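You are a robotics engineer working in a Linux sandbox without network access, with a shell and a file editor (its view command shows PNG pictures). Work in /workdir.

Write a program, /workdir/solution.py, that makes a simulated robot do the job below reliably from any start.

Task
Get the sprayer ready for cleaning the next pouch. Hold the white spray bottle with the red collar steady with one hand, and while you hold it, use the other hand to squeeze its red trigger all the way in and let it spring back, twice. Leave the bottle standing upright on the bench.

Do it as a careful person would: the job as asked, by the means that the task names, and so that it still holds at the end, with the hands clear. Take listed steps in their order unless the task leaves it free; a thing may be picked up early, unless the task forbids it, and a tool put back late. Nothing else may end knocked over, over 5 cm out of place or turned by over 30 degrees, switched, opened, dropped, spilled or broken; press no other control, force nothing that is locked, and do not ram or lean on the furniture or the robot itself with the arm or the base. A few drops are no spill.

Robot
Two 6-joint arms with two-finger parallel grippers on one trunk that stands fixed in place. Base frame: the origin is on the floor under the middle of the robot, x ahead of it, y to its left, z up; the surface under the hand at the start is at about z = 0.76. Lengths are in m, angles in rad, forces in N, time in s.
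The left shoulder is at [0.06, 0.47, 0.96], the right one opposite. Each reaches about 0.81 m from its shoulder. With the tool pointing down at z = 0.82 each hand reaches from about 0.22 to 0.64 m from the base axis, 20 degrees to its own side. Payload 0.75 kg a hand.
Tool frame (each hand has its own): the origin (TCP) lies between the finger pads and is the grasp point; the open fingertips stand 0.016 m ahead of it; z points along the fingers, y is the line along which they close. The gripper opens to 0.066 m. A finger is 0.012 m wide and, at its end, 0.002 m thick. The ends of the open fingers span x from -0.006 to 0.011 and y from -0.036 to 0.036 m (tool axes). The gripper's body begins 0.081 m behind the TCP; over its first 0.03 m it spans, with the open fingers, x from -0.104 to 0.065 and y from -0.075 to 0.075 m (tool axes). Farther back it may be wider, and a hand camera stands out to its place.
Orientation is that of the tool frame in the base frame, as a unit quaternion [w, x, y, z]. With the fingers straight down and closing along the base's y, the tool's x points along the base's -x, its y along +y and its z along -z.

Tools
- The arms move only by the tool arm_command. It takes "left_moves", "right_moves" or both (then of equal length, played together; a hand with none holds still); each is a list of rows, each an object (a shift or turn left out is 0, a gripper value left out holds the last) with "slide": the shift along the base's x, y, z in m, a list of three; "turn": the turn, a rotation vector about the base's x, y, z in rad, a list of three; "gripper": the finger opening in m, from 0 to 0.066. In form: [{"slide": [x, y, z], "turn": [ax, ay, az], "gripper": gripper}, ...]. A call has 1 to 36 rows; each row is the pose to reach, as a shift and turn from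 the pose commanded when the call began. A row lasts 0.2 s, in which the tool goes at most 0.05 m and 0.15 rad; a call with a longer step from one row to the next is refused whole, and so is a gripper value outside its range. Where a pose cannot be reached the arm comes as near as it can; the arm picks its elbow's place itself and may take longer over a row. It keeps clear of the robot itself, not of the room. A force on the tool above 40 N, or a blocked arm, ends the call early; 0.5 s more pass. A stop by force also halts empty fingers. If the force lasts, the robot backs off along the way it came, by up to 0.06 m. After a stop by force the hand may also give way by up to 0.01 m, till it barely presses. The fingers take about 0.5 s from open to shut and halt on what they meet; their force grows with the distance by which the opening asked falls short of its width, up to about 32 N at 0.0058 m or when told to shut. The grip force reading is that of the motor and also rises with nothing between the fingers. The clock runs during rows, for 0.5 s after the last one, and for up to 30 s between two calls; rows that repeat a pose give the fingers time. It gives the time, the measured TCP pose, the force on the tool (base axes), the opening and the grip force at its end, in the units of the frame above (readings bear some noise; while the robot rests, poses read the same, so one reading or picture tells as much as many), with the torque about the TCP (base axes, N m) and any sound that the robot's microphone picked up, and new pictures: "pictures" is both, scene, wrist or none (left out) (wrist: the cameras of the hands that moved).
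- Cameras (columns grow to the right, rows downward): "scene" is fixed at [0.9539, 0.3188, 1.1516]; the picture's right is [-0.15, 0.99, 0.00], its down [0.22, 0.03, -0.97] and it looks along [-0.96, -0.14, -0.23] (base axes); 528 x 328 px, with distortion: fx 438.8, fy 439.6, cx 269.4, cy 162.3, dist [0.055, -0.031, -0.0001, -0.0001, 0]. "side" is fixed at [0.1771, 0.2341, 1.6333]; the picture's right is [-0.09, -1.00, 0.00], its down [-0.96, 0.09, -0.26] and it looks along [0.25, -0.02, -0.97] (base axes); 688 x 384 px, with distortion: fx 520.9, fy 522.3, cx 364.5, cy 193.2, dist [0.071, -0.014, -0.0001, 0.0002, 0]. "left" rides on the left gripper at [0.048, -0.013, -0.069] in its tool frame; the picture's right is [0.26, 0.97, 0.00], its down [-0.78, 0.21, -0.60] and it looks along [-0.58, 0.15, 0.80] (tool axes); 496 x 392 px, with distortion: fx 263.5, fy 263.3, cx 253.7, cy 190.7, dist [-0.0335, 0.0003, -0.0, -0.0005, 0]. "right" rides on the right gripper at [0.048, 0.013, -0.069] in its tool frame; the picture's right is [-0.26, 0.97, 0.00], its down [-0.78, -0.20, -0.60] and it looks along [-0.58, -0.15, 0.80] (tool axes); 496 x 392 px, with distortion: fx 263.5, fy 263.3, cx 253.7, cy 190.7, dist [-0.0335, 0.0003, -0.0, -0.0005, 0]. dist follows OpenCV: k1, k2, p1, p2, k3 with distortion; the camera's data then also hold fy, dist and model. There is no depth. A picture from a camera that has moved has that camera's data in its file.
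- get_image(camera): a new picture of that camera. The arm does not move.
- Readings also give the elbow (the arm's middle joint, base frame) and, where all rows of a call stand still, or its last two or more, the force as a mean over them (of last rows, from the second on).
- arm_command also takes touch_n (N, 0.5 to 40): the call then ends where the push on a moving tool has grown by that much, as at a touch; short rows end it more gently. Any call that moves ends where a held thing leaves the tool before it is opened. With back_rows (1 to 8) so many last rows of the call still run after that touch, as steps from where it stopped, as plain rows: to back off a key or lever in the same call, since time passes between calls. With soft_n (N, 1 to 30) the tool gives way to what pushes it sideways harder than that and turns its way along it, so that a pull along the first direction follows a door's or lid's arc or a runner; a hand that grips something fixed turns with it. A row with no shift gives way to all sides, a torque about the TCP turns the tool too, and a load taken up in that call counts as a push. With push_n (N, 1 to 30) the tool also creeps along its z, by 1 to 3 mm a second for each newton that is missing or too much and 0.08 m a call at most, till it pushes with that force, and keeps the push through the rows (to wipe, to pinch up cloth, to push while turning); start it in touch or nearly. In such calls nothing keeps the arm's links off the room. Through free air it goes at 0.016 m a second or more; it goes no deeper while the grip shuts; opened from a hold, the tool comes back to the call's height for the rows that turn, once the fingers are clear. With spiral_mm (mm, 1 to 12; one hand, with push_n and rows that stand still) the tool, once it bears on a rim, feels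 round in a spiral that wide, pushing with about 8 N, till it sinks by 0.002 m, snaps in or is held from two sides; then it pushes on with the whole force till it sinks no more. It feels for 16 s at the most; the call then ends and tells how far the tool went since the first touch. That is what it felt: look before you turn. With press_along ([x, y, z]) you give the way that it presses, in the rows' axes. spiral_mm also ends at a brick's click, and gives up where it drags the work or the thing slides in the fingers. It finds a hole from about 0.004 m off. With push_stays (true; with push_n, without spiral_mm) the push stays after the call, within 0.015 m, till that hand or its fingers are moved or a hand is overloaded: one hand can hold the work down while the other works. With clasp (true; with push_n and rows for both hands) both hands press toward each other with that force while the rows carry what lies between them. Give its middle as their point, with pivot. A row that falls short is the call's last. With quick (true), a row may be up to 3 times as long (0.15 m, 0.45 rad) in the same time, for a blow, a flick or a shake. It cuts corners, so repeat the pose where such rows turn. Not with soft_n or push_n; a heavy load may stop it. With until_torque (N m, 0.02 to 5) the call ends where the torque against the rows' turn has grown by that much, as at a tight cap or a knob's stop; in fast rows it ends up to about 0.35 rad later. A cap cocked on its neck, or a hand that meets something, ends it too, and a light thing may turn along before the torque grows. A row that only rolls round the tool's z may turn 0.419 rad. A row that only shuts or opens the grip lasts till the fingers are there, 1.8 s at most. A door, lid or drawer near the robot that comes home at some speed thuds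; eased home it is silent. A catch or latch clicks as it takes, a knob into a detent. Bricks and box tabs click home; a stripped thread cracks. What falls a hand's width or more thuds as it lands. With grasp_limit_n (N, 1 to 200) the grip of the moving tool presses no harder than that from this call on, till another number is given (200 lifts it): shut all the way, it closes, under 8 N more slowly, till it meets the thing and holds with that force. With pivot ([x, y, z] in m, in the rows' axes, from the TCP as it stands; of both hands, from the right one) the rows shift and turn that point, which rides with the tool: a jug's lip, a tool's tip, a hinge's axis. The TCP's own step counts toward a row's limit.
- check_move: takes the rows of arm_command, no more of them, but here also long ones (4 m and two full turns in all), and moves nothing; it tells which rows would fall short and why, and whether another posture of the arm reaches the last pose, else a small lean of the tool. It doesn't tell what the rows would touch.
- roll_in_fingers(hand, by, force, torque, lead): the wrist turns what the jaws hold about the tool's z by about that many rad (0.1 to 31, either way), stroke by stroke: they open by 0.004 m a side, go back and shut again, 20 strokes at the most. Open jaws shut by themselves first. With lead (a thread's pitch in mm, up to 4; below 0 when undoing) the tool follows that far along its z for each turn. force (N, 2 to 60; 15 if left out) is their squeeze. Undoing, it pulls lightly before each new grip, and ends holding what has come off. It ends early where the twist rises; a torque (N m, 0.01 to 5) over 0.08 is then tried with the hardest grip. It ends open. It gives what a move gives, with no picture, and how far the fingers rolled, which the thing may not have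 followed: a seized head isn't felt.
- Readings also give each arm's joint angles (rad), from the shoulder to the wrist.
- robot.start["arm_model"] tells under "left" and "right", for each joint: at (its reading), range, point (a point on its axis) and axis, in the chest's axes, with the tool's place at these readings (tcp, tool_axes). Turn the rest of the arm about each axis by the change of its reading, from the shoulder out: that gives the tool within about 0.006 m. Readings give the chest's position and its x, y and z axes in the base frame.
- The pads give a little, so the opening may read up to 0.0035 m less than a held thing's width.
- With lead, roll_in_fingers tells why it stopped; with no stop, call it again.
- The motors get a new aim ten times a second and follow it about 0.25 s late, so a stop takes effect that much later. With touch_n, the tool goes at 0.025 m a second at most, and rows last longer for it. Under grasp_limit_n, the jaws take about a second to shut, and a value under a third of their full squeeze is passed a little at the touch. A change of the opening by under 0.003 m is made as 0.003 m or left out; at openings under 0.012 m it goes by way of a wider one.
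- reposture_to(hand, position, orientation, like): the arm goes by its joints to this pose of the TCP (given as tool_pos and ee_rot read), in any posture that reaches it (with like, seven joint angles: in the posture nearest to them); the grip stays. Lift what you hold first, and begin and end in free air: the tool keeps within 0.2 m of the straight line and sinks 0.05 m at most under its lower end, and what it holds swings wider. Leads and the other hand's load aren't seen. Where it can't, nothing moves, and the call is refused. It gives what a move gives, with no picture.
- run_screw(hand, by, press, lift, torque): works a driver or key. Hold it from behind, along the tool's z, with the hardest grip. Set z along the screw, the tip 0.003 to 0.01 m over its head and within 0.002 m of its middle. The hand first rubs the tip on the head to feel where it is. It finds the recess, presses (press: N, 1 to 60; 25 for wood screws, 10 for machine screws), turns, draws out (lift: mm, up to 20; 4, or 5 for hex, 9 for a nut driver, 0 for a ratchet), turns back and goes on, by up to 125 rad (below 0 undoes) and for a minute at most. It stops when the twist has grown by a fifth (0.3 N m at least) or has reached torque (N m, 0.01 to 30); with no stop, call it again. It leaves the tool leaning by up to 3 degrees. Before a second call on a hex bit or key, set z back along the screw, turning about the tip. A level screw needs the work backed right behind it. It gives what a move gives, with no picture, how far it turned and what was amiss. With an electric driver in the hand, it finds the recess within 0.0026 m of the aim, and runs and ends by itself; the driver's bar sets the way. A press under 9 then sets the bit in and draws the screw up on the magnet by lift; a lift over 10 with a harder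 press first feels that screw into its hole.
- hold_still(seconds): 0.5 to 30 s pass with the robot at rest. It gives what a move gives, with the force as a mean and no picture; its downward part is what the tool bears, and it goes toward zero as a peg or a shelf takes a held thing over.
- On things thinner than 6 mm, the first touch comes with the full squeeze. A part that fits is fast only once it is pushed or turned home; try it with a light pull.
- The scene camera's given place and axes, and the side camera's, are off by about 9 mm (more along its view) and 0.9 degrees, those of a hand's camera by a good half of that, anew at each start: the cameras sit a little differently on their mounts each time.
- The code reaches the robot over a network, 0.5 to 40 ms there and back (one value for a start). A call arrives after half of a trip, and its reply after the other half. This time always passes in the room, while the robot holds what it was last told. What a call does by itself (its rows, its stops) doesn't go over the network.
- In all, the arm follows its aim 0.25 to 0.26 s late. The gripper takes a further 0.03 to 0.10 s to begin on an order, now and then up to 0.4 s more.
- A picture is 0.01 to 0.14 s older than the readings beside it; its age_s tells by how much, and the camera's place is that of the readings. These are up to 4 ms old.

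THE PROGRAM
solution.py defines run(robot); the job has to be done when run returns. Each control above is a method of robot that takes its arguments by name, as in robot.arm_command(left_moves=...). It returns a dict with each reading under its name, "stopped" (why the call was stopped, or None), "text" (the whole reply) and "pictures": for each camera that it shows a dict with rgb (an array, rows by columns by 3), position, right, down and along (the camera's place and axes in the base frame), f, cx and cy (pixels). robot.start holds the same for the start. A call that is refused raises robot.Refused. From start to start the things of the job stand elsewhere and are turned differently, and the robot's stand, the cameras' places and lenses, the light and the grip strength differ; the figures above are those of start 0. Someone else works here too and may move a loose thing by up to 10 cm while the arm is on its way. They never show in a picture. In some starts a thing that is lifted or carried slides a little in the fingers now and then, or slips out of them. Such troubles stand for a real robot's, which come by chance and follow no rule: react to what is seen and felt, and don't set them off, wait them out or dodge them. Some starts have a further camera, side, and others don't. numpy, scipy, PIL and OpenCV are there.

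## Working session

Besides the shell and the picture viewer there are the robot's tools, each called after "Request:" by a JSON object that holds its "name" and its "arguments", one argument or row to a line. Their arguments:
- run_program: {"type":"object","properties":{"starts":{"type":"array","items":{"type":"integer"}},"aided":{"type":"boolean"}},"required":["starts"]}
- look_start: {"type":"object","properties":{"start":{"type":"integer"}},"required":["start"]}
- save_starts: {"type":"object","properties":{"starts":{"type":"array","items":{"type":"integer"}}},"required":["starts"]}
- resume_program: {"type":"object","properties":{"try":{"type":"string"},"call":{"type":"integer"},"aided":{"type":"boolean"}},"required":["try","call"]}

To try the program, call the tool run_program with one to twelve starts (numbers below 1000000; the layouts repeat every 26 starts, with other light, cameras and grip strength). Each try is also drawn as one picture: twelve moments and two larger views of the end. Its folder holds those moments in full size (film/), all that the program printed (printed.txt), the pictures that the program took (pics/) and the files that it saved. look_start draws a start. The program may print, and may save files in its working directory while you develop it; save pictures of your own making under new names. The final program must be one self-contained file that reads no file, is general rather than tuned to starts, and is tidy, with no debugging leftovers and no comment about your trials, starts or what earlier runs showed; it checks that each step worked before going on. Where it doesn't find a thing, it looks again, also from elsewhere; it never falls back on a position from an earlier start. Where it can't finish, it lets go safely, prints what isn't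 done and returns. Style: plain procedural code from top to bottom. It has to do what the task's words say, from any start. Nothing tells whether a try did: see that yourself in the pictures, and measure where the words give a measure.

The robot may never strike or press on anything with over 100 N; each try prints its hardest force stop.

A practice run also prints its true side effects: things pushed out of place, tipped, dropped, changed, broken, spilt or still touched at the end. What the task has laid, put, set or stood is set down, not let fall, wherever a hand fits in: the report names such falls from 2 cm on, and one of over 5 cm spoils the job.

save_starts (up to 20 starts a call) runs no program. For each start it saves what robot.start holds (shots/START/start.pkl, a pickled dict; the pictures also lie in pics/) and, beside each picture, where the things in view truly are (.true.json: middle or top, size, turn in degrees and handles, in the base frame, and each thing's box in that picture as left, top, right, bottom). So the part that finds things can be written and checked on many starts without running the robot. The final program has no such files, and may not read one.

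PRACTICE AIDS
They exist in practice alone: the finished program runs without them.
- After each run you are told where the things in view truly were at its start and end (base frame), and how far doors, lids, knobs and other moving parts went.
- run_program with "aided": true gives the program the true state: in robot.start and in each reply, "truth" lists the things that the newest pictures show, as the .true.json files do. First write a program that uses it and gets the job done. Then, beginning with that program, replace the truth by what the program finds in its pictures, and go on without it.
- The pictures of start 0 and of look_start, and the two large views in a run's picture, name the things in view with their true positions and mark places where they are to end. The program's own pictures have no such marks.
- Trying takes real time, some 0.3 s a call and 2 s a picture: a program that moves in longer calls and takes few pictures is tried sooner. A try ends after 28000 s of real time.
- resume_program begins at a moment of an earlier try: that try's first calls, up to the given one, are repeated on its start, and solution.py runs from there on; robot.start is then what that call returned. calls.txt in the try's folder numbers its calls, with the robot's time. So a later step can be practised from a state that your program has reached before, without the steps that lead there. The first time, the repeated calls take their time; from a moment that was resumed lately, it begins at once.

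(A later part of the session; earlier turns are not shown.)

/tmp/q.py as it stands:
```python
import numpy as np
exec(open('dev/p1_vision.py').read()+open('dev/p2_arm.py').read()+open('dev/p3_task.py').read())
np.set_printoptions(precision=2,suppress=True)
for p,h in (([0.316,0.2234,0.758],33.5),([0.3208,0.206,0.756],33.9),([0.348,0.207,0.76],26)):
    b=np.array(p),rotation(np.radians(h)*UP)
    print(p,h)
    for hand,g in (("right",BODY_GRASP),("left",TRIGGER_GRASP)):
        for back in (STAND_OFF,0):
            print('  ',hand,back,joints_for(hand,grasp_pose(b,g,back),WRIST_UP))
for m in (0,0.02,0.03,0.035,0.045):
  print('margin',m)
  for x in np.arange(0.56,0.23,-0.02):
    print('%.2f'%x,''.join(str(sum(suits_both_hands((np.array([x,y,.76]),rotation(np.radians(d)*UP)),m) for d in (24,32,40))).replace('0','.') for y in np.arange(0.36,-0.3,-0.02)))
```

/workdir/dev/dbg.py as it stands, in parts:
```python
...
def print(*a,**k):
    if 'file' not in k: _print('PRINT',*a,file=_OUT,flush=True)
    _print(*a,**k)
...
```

```bash
cd /workdir; sed -n '1,/^    return 60/p' dev/t15.py > /tmp/q.py; cat >> /tmp/q.py <<'E'
with Pool(2) as P:
    for x,y in ((.46,-.1),(.5,-.05),(.5,-.15),(.54,.1),(.54,0),(.54,-.1),(.58,.1),(.58,0)):
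        print(x,y,P.map(sim,[(x,y,d) for d in range(-170,190,30)]),flush=True)
E
time OPENBLAS_NUM_THREADS=1 python /tmp/q.py
```

```text
0.46 -0.1 [2, 50, 2, 2, 4, 2, 2, 0, 2, 2, 2, 4]
0.5 -0.05 [4, 50, 4, 4, 2, 2, 2, 0, 2, 2, 4, 4]
0.5 -0.15 [2, 50, 2, 2, 2, 2, 2, 2, 2, 2, 4, 2]
0.54 0.1 [4, 99, 99, 2, 2, 2, 2, 0, 99, 2, 2, 2]
0.54 0 [4, 50, 4, 2, 2, 2, 2, 2, 2, 4, 4, 4]
0.54 -0.1 [4, 4, 4, 4, 99, 2, 2, 2, 2, 2, 99, 4]
0.58 0.1 [4, 99, 99, 2, 2, 2, 2, 99, 99, 4, 4, 4]
0.58 0 [4, 4, 4, 99, 2, 2, 2, 2, 2, 99, 4, 4]
real	0m25.263s
user	0m44.586s
sys	0m0.066s
```

Request:
{"name": "run_program", "arguments": {
  "starts": [104,105,106,107,108,109,110,111,112,113,114,115]
}}

```text
start 104: the program ran to its end; ended at 137 s after 118 calls; force stops 0; side effects: none; picture: runs/017_start104/film.png
truly, at the start (base frame, m): spray bottle middle [0.418, 0.201, 0.823], turned -141.0 degrees; spray trigger middle [0.389, 0.178, 0.895], turned to -0.0 degrees (shut 0.0, open 20.0); spray head middle [0.406, 0.192, 0.912], turned -141.0 degrees; tape roll on its spool middle [0.524, 0.419, 0.842], turned 94.0 degrees; teal plastic cup middle [0.508, 0.362, 0.831], turned -90.0 degrees; wooden toggle middle [0.421, 0.357, 0.762], turned -152.0 degrees; tailor's chalk middle [0.457, 0.5, 0.763], turned -10.0 degrees; tape dispenser middle [0.53, 0.392, 0.805], turned -90.0 degrees; small toothbrush for seams middle [0.489, 0.51, 0.764], turned -16.0 degrees; gas lighter middle [0.49, 0.585, 0.766], turned -111.0 degrees; deep teal pouch middle [0.648, 0.332, 0.87]; navy wiping rag middle [0.555, 0.513, 0.763], its own corners [[0.484, 0.532, 0.763], [0.489, 0.476, 0.761], [0.601, 0.45, 0.761], [0.607, 0.567, 0.761]], 100% lying open; lighter key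 middle [0.498, 0.621, 0.766], slid to -0.0 (shut 0.0, open 0.005)
truly, at the end (base frame, m): spray bottle middle [0.421, 0.203, 0.823], turned -140.0 degrees; spray trigger middle [0.393, 0.179, 0.895], turned to -0.0 degrees (shut 0.0, open 20.0); spray head middle [0.41, 0.194, 0.912], turned -140.0 degrees; wooden toggle middle [0.421, 0.357, 0.762], turned -152.0 degrees; teal plastic cup middle [0.508, 0.362, 0.831], turned -90.0 degrees; tape roll on its spool middle [0.524, 0.419, 0.842], turned 94.0 degrees; snippet of thread middle [0.439, 0.47, 0.76]; snippet of thread middle [0.426, 0.511, 0.76]; tape dispenser middle [0.53, 0.392, 0.805], turned -90.0 degrees; tailor's chalk middle [0.457, 0.5, 0.763], turned -10.0 degrees
truly, parts that move: spray trigger turns from 0 (shut) to 20 (open) degrees: -0 at the start, -0 to 20 on the way, -0 at the end; lighter key slides from 0 (shut) to 5 (open) mm: -0 at the start, -0 to -0 on the way, -0 at the end

start 105: the program ran to its end; ended at 150 s after 124 calls; force stops 0; side effects: none; picture: runs/017_start105/film.png
truly, at the start (base frame, m): spray bottle middle [0.4, -0.1, 0.823], turned -145.0 degrees; spray trigger middle [0.369, -0.121, 0.895], turned to -0.0 degrees (shut 0.0, open 20.0); spray head middle [0.387, -0.108, 0.912], turned -145.0 degrees; wooden toggle middle [0.585, -0.01, 0.762], turned 163.0 degrees; teal plastic cup middle [0.651, -0.067, 0.831], turned -135.0 degrees; tape roll on its spool middle [0.702, -0.039, 0.842], turned 49.0 degrees; tape dispenser middle [0.687, -0.062, 0.805], turned -135.0 degrees; slim red pouch middle [0.647, -0.282, 0.818]; tailor's chalk middle [0.712, 0.066, 0.763], turned -55.0 degrees
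truly, at the end (base frame, m): spray bottle middle [0.398, -0.089, 0.823], turned -146.0 degrees; spray trigger middle [0.367, -0.11, 0.895], turned to -0.0 degrees (shut 0.0, open 20.0); spray head middle [0.385, -0.097, 0.912], turned -146.0 degrees
truly, parts that move: spray trigger turns from 0 (shut) to 20 (open) degrees: -0 at the start, -0 to 20 on the way, -0 at the end

start 106: the program ran to its end; ended at 121 s after 112 calls; force stops 0; side effects: none; picture: runs/017_start106/film.png
truly, at the start (base frame, m): spray bottle middle [0.346, 0.247, 0.823], turned -54.0 degrees; spray trigger middle [0.368, 0.217, 0.895], turned to -0.0 degrees (shut 0.0, open 20.0); spray head middle [0.355, 0.235, 0.912], turned -54.0 degrees; teal plastic cup middle [0.458, 0.412, 0.831], turned -90.0 degrees; tape roll on its spool middle [0.474, 0.469, 0.842], turned 94.0 degrees; wooden toggle middle [0.371, 0.407, 0.762], turned -152.0 degrees; tape dispenser middle [0.48, 0.442, 0.805], turned -90.0 degrees; deep teal pouch middle [0.598, 0.382, 0.87]; tailor's chalk middle [0.407, 0.55, 0.763], turned -10.0 degrees; small toothbrush for seams middle [0.439, 0.56, 0.764], turned -16.0 degrees; navy wiping rag middle [0.505, 0.563, 0.763], its own corners [[0.434, 0.582, 0.763], [0.439, 0.526, 0.761], [0.551, 0.5, 0.761], [0.557, 0.617, 0.761]], 100% lying open; gas lighter middle [0.44, 0.635, 0.766], turned -111.0 degrees; slim red pouch middle [0.607, 0.257, 0.818]; lighter key middle [0.448, 0.671, 0.766], slid to -0.0 (shut 0.0, open 0.005); slim red pouch middle [0.607, 0.257, 0.779]
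truly, at the end (base frame, m): spray bottle middle [0.342, 0.246, 0.823], turned -53.0 degrees; spray trigger middle [0.364, 0.217, 0.895], turned to -0.0 degrees (shut 0.0, open 20.0); spray head middle [0.351, 0.234, 0.912], turned -53.0 degrees; wooden toggle middle [0.371, 0.407, 0.762], turned -152.0 degrees; teal plastic cup middle [0.458, 0.412, 0.831], turned -90.0 degrees; tape roll on its spool middle [0.474, 0.469, 0.842], turned 94.0 degrees; tape dispenser middle [0.48, 0.442, 0.805], turned -90.0 degrees; snippet of thread middle [0.389, 0.52, 0.76]; snippet of thread middle [0.376, 0.561, 0.76]; tailor's chalk middle [0.407, 0.55, 0.763], turned -10.0 degrees
truly, parts that move: spray trigger turns from 0 (shut) to 20 (open) degrees: -0 at the start, -0 to 20 on the way, -0 at the end; lighter key slides from 0 (shut) to 5 (open) mm: -0 at the start, -0 to -0 on the way, -0 at the end

start 107: the program ran to its end; ended at 126 s after 111 calls; force stops 0; side effects: none; picture: runs/017_start107/film.png
truly, at the start (base frame, m): spray bottle middle [0.415, 0.211, 0.823], turned -92.0 degrees; spray trigger middle [0.414, 0.174, 0.895], turned to -0.0 degrees (shut 0.0, open 20.0); spray head middle [0.415, 0.196, 0.912], turned -92.0 degrees; teal plastic cup middle [0.508, 0.362, 0.831], turned -90.0 degrees; tape roll on its spool middle [0.524, 0.419, 0.842], turned 94.0 degrees; wooden toggle middle [0.421, 0.357, 0.762], turned -152.0 degrees; tape dispenser middle [0.53, 0.392, 0.805], turned -90.0 degrees; deep teal pouch middle [0.648, 0.332, 0.87]; tailor's chalk middle [0.457, 0.5, 0.763], turned -10.0 degrees; small toothbrush for seams middle [0.489, 0.51, 0.764], turned -16.0 degrees; navy wiping rag middle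 [0.555, 0.513, 0.763], its own corners [[0.484, 0.532, 0.763], [0.489, 0.476, 0.761], [0.601, 0.45, 0.761], [0.607, 0.567, 0.761]], 100% lying open; gas lighter middle [0.49, 0.585, 0.766], turned -111.0 degrees; slim red pouch middle [0.657, 0.208, 0.818]
truly, at the end (base frame, m): spray bottle middle [0.424, 0.218, 0.823], turned -92.0 degrees; spray trigger middle [0.422, 0.18, 0.895], turned to -0.0 degrees (shut 0.0, open 20.0); spray head middle [0.423, 0.203, 0.912], turned -92.0 degrees; wooden toggle middle [0.421, 0.357, 0.762], turned -152.0 degrees; teal plastic cup middle [0.508, 0.362, 0.831], turned -90.0 degrees; tape roll on its spool middle [0.524, 0.419, 0.842], turned 94.0 degrees; snippet of thread middle [0.439, 0.47, 0.76]; snippet of thread middle [0.426, 0.511, 0.76]; tape dispenser middle [0.53, 0.392, 0.805], turned -90.0 degrees; tailor's chalk middle [0.457, 0.5, 0.763], turned -10.0 degrees
truly, parts that move: spray trigger turns from 0 (shut) to 20 (open) degrees: -0 at the start, -0 to 20 on the way, -0 at the end; lighter key slides from 0 (shut) to 5 (open) mm: -0 at the start, -0 to -0 on the way, -0 at the end

start 108: the program ran to its end; ended at 57 s after 49 calls; force stops 0; side effects: none; picture: runs/017_start108/film.png
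truly, at the start (base frame, m): spray bottle middle [0.391, 0.006, 0.823], turned 31.0 degrees; spray trigger middle [0.423, 0.025, 0.895], turned to -0.0 degrees (shut 0.0, open 20.0); spray head middle [0.404, 0.014, 0.912], turned 31.0 degrees; kitchen scale tare button middle [0.684, -0.225, 0.779], slid to -0.0 (shut 0.0, open 0.002)
truly, at the end (base frame, m): spray bottle middle [0.393, 0.008, 0.823], turned 32.0 degrees; spray trigger middle [0.424, 0.028, 0.895], turned to -0.0 degrees (shut 0.0, open 20.0); spray head middle [0.405, 0.016, 0.912], turned 32.0 degrees; teal plastic cup middle [0.458, 0.462, 0.831], turned -90.0 degrees; tape roll on its spool middle [0.474, 0.519, 0.842], turned 94.0 degrees; tape dispenser middle [0.48, 0.492, 0.805], turned -90.0 degrees
truly, parts that move: spray trigger turns from 0 (shut) to 20 (open) degrees: -0 at the start, -0 to 20 on the way, -0 at the end; kitchen scale tare button slides from 0 (shut) to 2 (open) mm: -0 at the start, -0 to -0 on the way, -0 at the end

start 109: the program ran to its end; ended at 124 s after 110 calls; force stops 0; side effects: none; picture: runs/017_start109/film.png
truly, at the start (base frame, m): spray bottle middle [0.35, 0.138, 0.823], turned -47.0 degrees; spray trigger middle [0.375, 0.111, 0.895], turned to -0.0 degrees (shut 0.0, open 20.0); spray head middle [0.36, 0.127, 0.912], turned -47.0 degrees; teal plastic cup middle [0.458, 0.362, 0.831], turned -90.0 degrees; tape roll on its spool middle [0.474, 0.419, 0.842], turned 94.0 degrees; wooden toggle middle [0.371, 0.357, 0.762], turned -152.0 degrees; deep teal pouch middle [0.598, 0.332, 0.87]; tape dispenser middle [0.48, 0.392, 0.805], turned -90.0 degrees; slim red pouch middle [0.607, 0.207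, 0.818]; tailor's chalk middle [0.407, 0.5, 0.763], turned -10.0 degrees; small toothbrush for seams middle [0.439, 0.51, 0.764], turned -16.0 degrees
truly, at the end (base frame, m): spray bottle middle [0.349, 0.129, 0.823], turned -48.0 degrees; spray trigger middle [0.374, 0.101, 0.895], turned to -0.0 degrees (shut 0.0, open 20.0); spray head middle [0.359, 0.118, 0.912], turned -48.0 degrees; wooden toggle middle [0.371, 0.357, 0.762], turned -152.0 degrees; teal plastic cup middle [0.458, 0.362, 0.831], turned -90.0 degrees; tape roll on its spool middle [0.474, 0.419, 0.842], turned 94.0 degrees; tape dispenser middle [0.48, 0.392, 0.805], turned -90.0 degrees; tailor's chalk middle [0.407, 0.5, 0.763], turned -10.0 degrees; small toothbrush for seams middle [0.439, 0.51, 0.764], turned -16.0 degrees
truly, parts that move: spray trigger turns from 0 (shut) to 20 (open) degrees: -0 at the start, -0 to 20 on the way, -0 at the end

start 110: the program ran to its end; ended at 138 s after 116 calls; force stops 0; side effects: none; picture: runs/017_start110/film.png
truly, at the start (base frame, m): spray bottle middle [0.43, 0.198, 0.823], turned -154.0 degrees; spray trigger middle [0.397, 0.182, 0.895], turned to -0.0 degrees (shut 0.0, open 20.0); spray head middle [0.417, 0.191, 0.912], turned -154.0 degrees; tape roll on its spool middle [0.474, 0.419, 0.842], turned 94.0 degrees; teal plastic cup middle [0.458, 0.362, 0.831], turned -90.0 degrees; wooden toggle middle [0.371, 0.357, 0.762], turned -152.0 degrees; tape dispenser middle [0.48, 0.392, 0.805], turned -90.0 degrees; tailor's chalk middle [0.407, 0.5, 0.763], turned -10.0 degrees; deep teal pouch middle [0.598, 0.332, 0.87]; small toothbrush for seams middle [0.439, 0.51, 0.764], turned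 -16.0 degrees; slim red pouch middle [0.607, 0.207, 0.818]; gas lighter middle [0.44, 0.585, 0.766], turned -111.0 degrees; navy wiping rag middle [0.505, 0.513, 0.763], its own corners [[0.434, 0.532, 0.763], [0.439, 0.476, 0.761], [0.551, 0.45, 0.761], [0.557, 0.567, 0.761]], 100% lying open; slim red pouch middle [0.607, 0.207, 0.779]
truly, at the end (base frame, m): spray bottle middle [0.435, 0.198, 0.823], turned -154.0 degrees; spray trigger middle [0.401, 0.182, 0.895], turned to -0.0 degrees (shut 0.0, open 20.0); spray head middle [0.421, 0.192, 0.912], turned -154.0 degrees; wooden toggle middle [0.371, 0.357, 0.762], turned -152.0 degrees; teal plastic cup middle [0.458, 0.362, 0.831], turned -90.0 degrees; tape roll on its spool middle [0.474, 0.419, 0.842], turned 94.0 degrees; tape dispenser middle [0.48, 0.392, 0.805], turned -90.0 degrees; tailor's chalk middle [0.407, 0.5, 0.763], turned -10.0 degrees; small toothbrush for seams middle [0.439, 0.51, 0.764], turned -16.0 degrees; deep teal pouch middle [0.598, 0.332, 0.87]
truly, parts that move: spray trigger turns from 0 (shut) to 20 (open) degrees: -0 at the start, -0 to 20 on the way, -0 at the end

start 111: the program ran to its end; ended at 134 s after 114 calls; force stops 0; side effects: none; picture: runs/017_start111/film.png
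truly, at the start (base frame, m): spray bottle middle [0.364, 0.172, 0.823], turned -176.0 degrees; spray trigger middle [0.327, 0.169, 0.895], turned to -0.0 degrees (shut 0.0, open 20.0); spray head middle [0.349, 0.171, 0.912], turned -176.0 degrees; teal plastic cup middle [0.508, 0.362, 0.831], turned -90.0 degrees; tape roll on its spool middle [0.524, 0.419, 0.842], turned 94.0 degrees; wooden toggle middle [0.421, 0.357, 0.762], turned -152.0 degrees; tape dispenser middle [0.53, 0.392, 0.805], turned -90.0 degrees; tailor's chalk middle [0.457, 0.5, 0.763], turned -10.0 degrees; slim red pouch middle [0.657, 0.207, 0.818]; deep teal pouch middle [0.648, 0.332, 0.87]; small toothbrush for seams middle [0.489, 0.51, 0.764], turned -16.0 degrees; slim red pouch middle [0.657, 0.207, 0.779]
truly, at the end (base frame, m): spray bottle middle [0.36, 0.175, 0.823], turned -176.0 degrees; spray trigger middle [0.322, 0.172, 0.895], turned to -0.0 degrees (shut 0.0, open 20.0); spray head middle [0.345, 0.174, 0.912], turned -176.0 degrees; wooden toggle middle [0.421, 0.357, 0.762], turned -152.0 degrees; teal plastic cup middle [0.508, 0.362, 0.831], turned -90.0 degrees; tape roll on its spool middle [0.524, 0.419, 0.842], turned 94.0 degrees; snippet of thread middle [0.439, 0.47, 0.76]; snippet of thread middle [0.426, 0.511, 0.76]; tape dispenser middle [0.53, 0.392, 0.805], turned -90.0 degrees; tailor's chalk middle [0.457, 0.5, 0.763], turned -10.0 degrees
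truly, parts that move: spray trigger turns from 0 (shut) to 20 (open) degrees: -0 at the start, -0 to 20 on the way, -0 at the end

start 112: the program ran to its end; ended at 135 s after 113 calls; force stops 0; side effects: none; picture: runs/017_start112/film.png
truly, at the start (base frame, m): spray bottle middle [0.345, 0.056, 0.823], turned 81.0 degrees; spray trigger middle [0.351, 0.093, 0.895], turned to -0.0 degrees (shut 0.0, open 20.0); spray head middle [0.347, 0.071, 0.912], turned 81.0 degrees; teal plastic cup middle [0.408, 0.362, 0.831], turned -90.0 degrees; deep teal pouch middle [0.548, 0.332, 0.87]; tape roll on its spool middle [0.424, 0.419, 0.842], turned 94.0 degrees; slim red pouch middle [0.557, 0.208, 0.818]; wooden toggle middle [0.321, 0.357, 0.762], turned -152.0 degrees; tape dispenser middle [0.43, 0.392, 0.805], turned -90.0 degrees; slim red pouch middle [0.557, 0.207, 0.779]; yellow-lined red pouch middle [0.723, -0.038, 0.772]; shallow teal pouch middle [0.627, 0.358, 0.82]
truly, at the end (base frame, m): spray bottle middle [0.345, 0.056, 0.823], turned 82.0 degrees; spray trigger middle [0.35, 0.092, 0.895], turned to -0.0 degrees (shut 0.0, open 20.0); spray head middle [0.347, 0.07, 0.912], turned 82.0 degrees; teal plastic cup middle [0.408, 0.362, 0.831], turned -90.0 degrees; wooden toggle middle [0.321, 0.357, 0.762], turned -152.0 degrees; tape roll on its spool middle [0.424, 0.419, 0.842], turned 94.0 degrees; tape dispenser middle [0.43, 0.392, 0.805], turned -90.0 degrees; tailor's chalk middle [0.357, 0.5, 0.763], turned -10.0 degrees; deep teal pouch middle [0.548, 0.332, 0.87]; small toothbrush for seams middle [0.389, 0.51, 0.764], turned -16.0 degrees; slim red pouch middle [0.557, 0.208, 0.818]; navy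 wiping rag middle [0.455, 0.513, 0.763], its own corners [[0.384, 0.532, 0.763], [0.389, 0.476, 0.761], [0.501, 0.45, 0.761], [0.507, 0.567, 0.761]], 100% lying open; gas lighter middle [0.39, 0.585, 0.766], turned -111.0 degrees
truly, parts that move: spray trigger turns from 0 (shut) to 20 (open) degrees: -0 at the start, -0 to 20 on the way, -0 at the end

start 113: the program ran to its end; ended at 120 s after 103 calls; force stops 0; side effects: none; picture: runs/017_start113/film.png
truly, at the start (base frame, m): spray bottle middle [0.357, 0.0, 0.823], turned 72.0 degrees; spray trigger middle [0.368, 0.035, 0.895], turned to -0.0 degrees (shut 0.0, open 20.0); spray head middle [0.362, 0.014, 0.912], turned 72.0 degrees; teal plastic cup middle [0.508, 0.362, 0.831], turned -90.0 degrees; wooden toggle middle [0.421, 0.357, 0.762], turned -152.0 degrees; tape roll on its spool middle [0.524, 0.419, 0.842], turned 94.0 degrees; slim red pouch middle [0.657, 0.208, 0.818]; deep teal pouch middle [0.648, 0.332, 0.87]; tape dispenser middle [0.53, 0.392, 0.805], turned -90.0 degrees; slim red pouch middle [0.657, 0.208, 0.779]
truly, at the end (base frame, m): spray bottle middle [0.366, 0.001, 0.823], turned 72.0 degrees; spray trigger middle [0.377, 0.037, 0.895], turned to -0.0 degrees (shut 0.0, open 20.0); spray head middle [0.371, 0.016, 0.912], turned 72.0 degrees; wooden toggle middle [0.421, 0.357, 0.762], turned -152.0 degrees; teal plastic cup middle [0.508, 0.362, 0.831], turned -90.0 degrees; tape roll on its spool middle [0.524, 0.419, 0.842], turned 94.0 degrees; tape dispenser middle [0.53, 0.392, 0.805], turned -90.0 degrees; tailor's chalk middle [0.457, 0.5, 0.763], turned -10.0 degrees
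truly, parts that move: spray trigger turns from 0 (shut) to 20 (open) degrees: -0 at the start, -0 to 20 on the way, -0 at the end

start 114: the program ran to its end; ended at 118 s after 105 calls; force stops 0; side effects: none; picture: runs/017_start114/film.png
truly, at the start (base frame, m): spray bottle middle [0.379, 0.127, 0.823], turned -1.0 degrees; spray trigger middle [0.416, 0.127, 0.895], turned to -0.0 degrees (shut 0.0, open 20.0); spray head middle [0.394, 0.127, 0.912], turned -1.0 degrees; teal plastic cup middle [0.458, 0.362, 0.831], turned -90.0 degrees; tape roll on its spool middle [0.474, 0.419, 0.842], turned 94.0 degrees; wooden toggle middle [0.371, 0.357, 0.762], turned -152.0 degrees; deep teal pouch middle [0.598, 0.332, 0.87]; tape dispenser middle [0.48, 0.392, 0.805], turned -90.0 degrees; slim red pouch middle [0.607, 0.207, 0.818]; tailor's chalk middle [0.407, 0.5, 0.763], turned -10.0 degrees; slim red pouch middle [0.607, 0.207, 0.779]; small toothbrush for seams middle [0.439, 0.51, 0.764], turned -16.0 degrees; navy wiping rag middle [0.505, 0.513, 0.763], its own corners [[0.434, 0.532, 0.763], [0.439, 0.476, 0.761], [0.551, 0.45, 0.761], [0.557, 0.567, 0.761]], 100% lying open; shallow teal pouch middle [0.677, 0.358, 0.82]
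truly, at the end (base frame, m): spray bottle middle [0.376, 0.116, 0.823], turned 0.0 degrees; spray trigger middle [0.413, 0.116, 0.895], turned to -0.0 degrees (shut 0.0, open 20.0); spray head middle [0.391, 0.116, 0.912], turned 0.0 degrees; wooden toggle middle [0.371, 0.357, 0.762], turned -152.0 degrees; teal plastic cup middle [0.458, 0.362, 0.831], turned -90.0 degrees; tape roll on its spool middle [0.474, 0.419, 0.842], turned 94.0 degrees; tape dispenser middle [0.48, 0.392, 0.805], turned -90.0 degrees; tailor's chalk middle [0.407, 0.5, 0.763], turned -10.0 degrees; small toothbrush for seams middle [0.439, 0.51, 0.764], turned -16.0 degrees; deep teal pouch middle [0.598, 0.332, 0.87]
truly, parts that move: spray trigger turns from 0 (shut) to 20 (open) degrees: -0 at the start, -0 to 20 on the way, -0 at the end

start 115: the program ran to its end; ended at 134 s after 119 calls; force stops 0; side effects: none; picture: runs/017_start115/film.png
truly, at the start (base frame, m): spray bottle middle [0.337, 0.101, 0.823], turned 168.0 degrees; spray trigger middle [0.301, 0.108, 0.895], turned to -0.0 degrees (shut 0.0, open 20.0); spray head middle [0.322, 0.104, 0.912], turned 168.0 degrees; teal plastic cup middle [0.458, 0.362, 0.831], turned -90.0 degrees; tape roll on its spool middle [0.474, 0.419, 0.842], turned 94.0 degrees; deep teal pouch middle [0.598, 0.332, 0.87]; tape dispenser middle [0.48, 0.392, 0.805], turned -90.0 degrees; wooden toggle middle [0.371, 0.357, 0.762], turned -152.0 degrees; snippet of thread middle [0.389, 0.47, 0.76]; slim red pouch middle [0.607, 0.207, 0.818]; tailor's chalk middle [0.407, 0.5, 0.763], turned -10.0 degrees; small toothbrush for seams middle [0.439, 0.51, 0.764], turned -16.0 degrees; slim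 red pouch middle [0.607, 0.207, 0.779]; navy wiping rag middle [0.505, 0.513, 0.763], its own corners [[0.434, 0.532, 0.763], [0.439, 0.476, 0.761], [0.551, 0.45, 0.761], [0.557, 0.567, 0.761]], 100% lying open; shallow teal pouch middle [0.677, 0.358, 0.82]; gas lighter middle [0.44, 0.585, 0.766], turned -111.0 degrees
truly, at the end (base frame, m): spray bottle middle [0.346, 0.103, 0.823], turned 170.0 degrees; spray trigger middle [0.31, 0.109, 0.895], turned to -0.0 degrees (shut 0.0, open 20.0); spray head middle [0.331, 0.105, 0.912], turned 170.0 degrees; wooden toggle middle [0.371, 0.357, 0.762], turned -152.0 degrees; teal plastic cup middle [0.458, 0.362, 0.831], turned -90.0 degrees; tape roll on its spool middle [0.474, 0.419, 0.842], turned 94.0 degrees; tape dispenser middle [0.48, 0.392, 0.805], turned -90.0 degrees; tailor's chalk middle [0.407, 0.5, 0.763], turned -10.0 degrees; small toothbrush for seams middle [0.439, 0.51, 0.764], turned -16.0 degrees; deep teal pouch middle [0.598, 0.332, 0.87]
truly, parts that move: spray trigger turns from 0 (shut) to 20 (open) degrees: -0 at the start, -0 to 20 on the way, -0 at the end
```

```bash
cd /workdir && ls runs | tail -20 && wc -l solution.py && ls runs/017_start104 runs/017_start104/pics | head -80
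```

```text
015_start68
015_start69
015_start74
015_start76
015_start79
016_start83
016_start88
016_start96
017_start104
017_start105
017_start106
017_start107
017_start108
017_start109
017_start110
017_start111
017_start112
017_start113
017_start114
017_start115
872 solution.py
runs/017_start104:
calls.txt
film
film.png
pics
printed.txt
solution.py

runs/017_start104/pics:
000_left.json
000_left.png
000_right.json
000_right.png
000_scene.json
000_scene.png
000_side.json
000_side.png
003_side.json
003_side.png
006_left.json
006_left.png
010_left.json
010_left.png
012_left.json
012_left.png
014_left.json
014_left.png
017_left.json
017_left.png
020_left.json
020_left.png
023_left.json
023_left.png
025_left.json
025_left.png
027_left.json
027_left.png
030_left.json
030_left.png
042_side.json
042_side.png
044_side.json
044_side.png
048_right.json
048_right.png
050_right.json
050_right.png
053_right.json
053_right.png
055_right.json
055_right.png
057_right.json
057_right.png
059_right.json
059_right.png
062_right.json
062_right.png
064_right.json
064_right.png
067_side.json
067_side.png
070_left.json
070_left.png
072_left.json
072_left.png
075_left.json
075_left.png
077_left.json
077_left.png
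079_left.json
079_left.png
082_left.json
082_left.png
084_left.json
084_left.png
086_left.json
086_left.png
089_left.json
089_left.png
099_side.json
```

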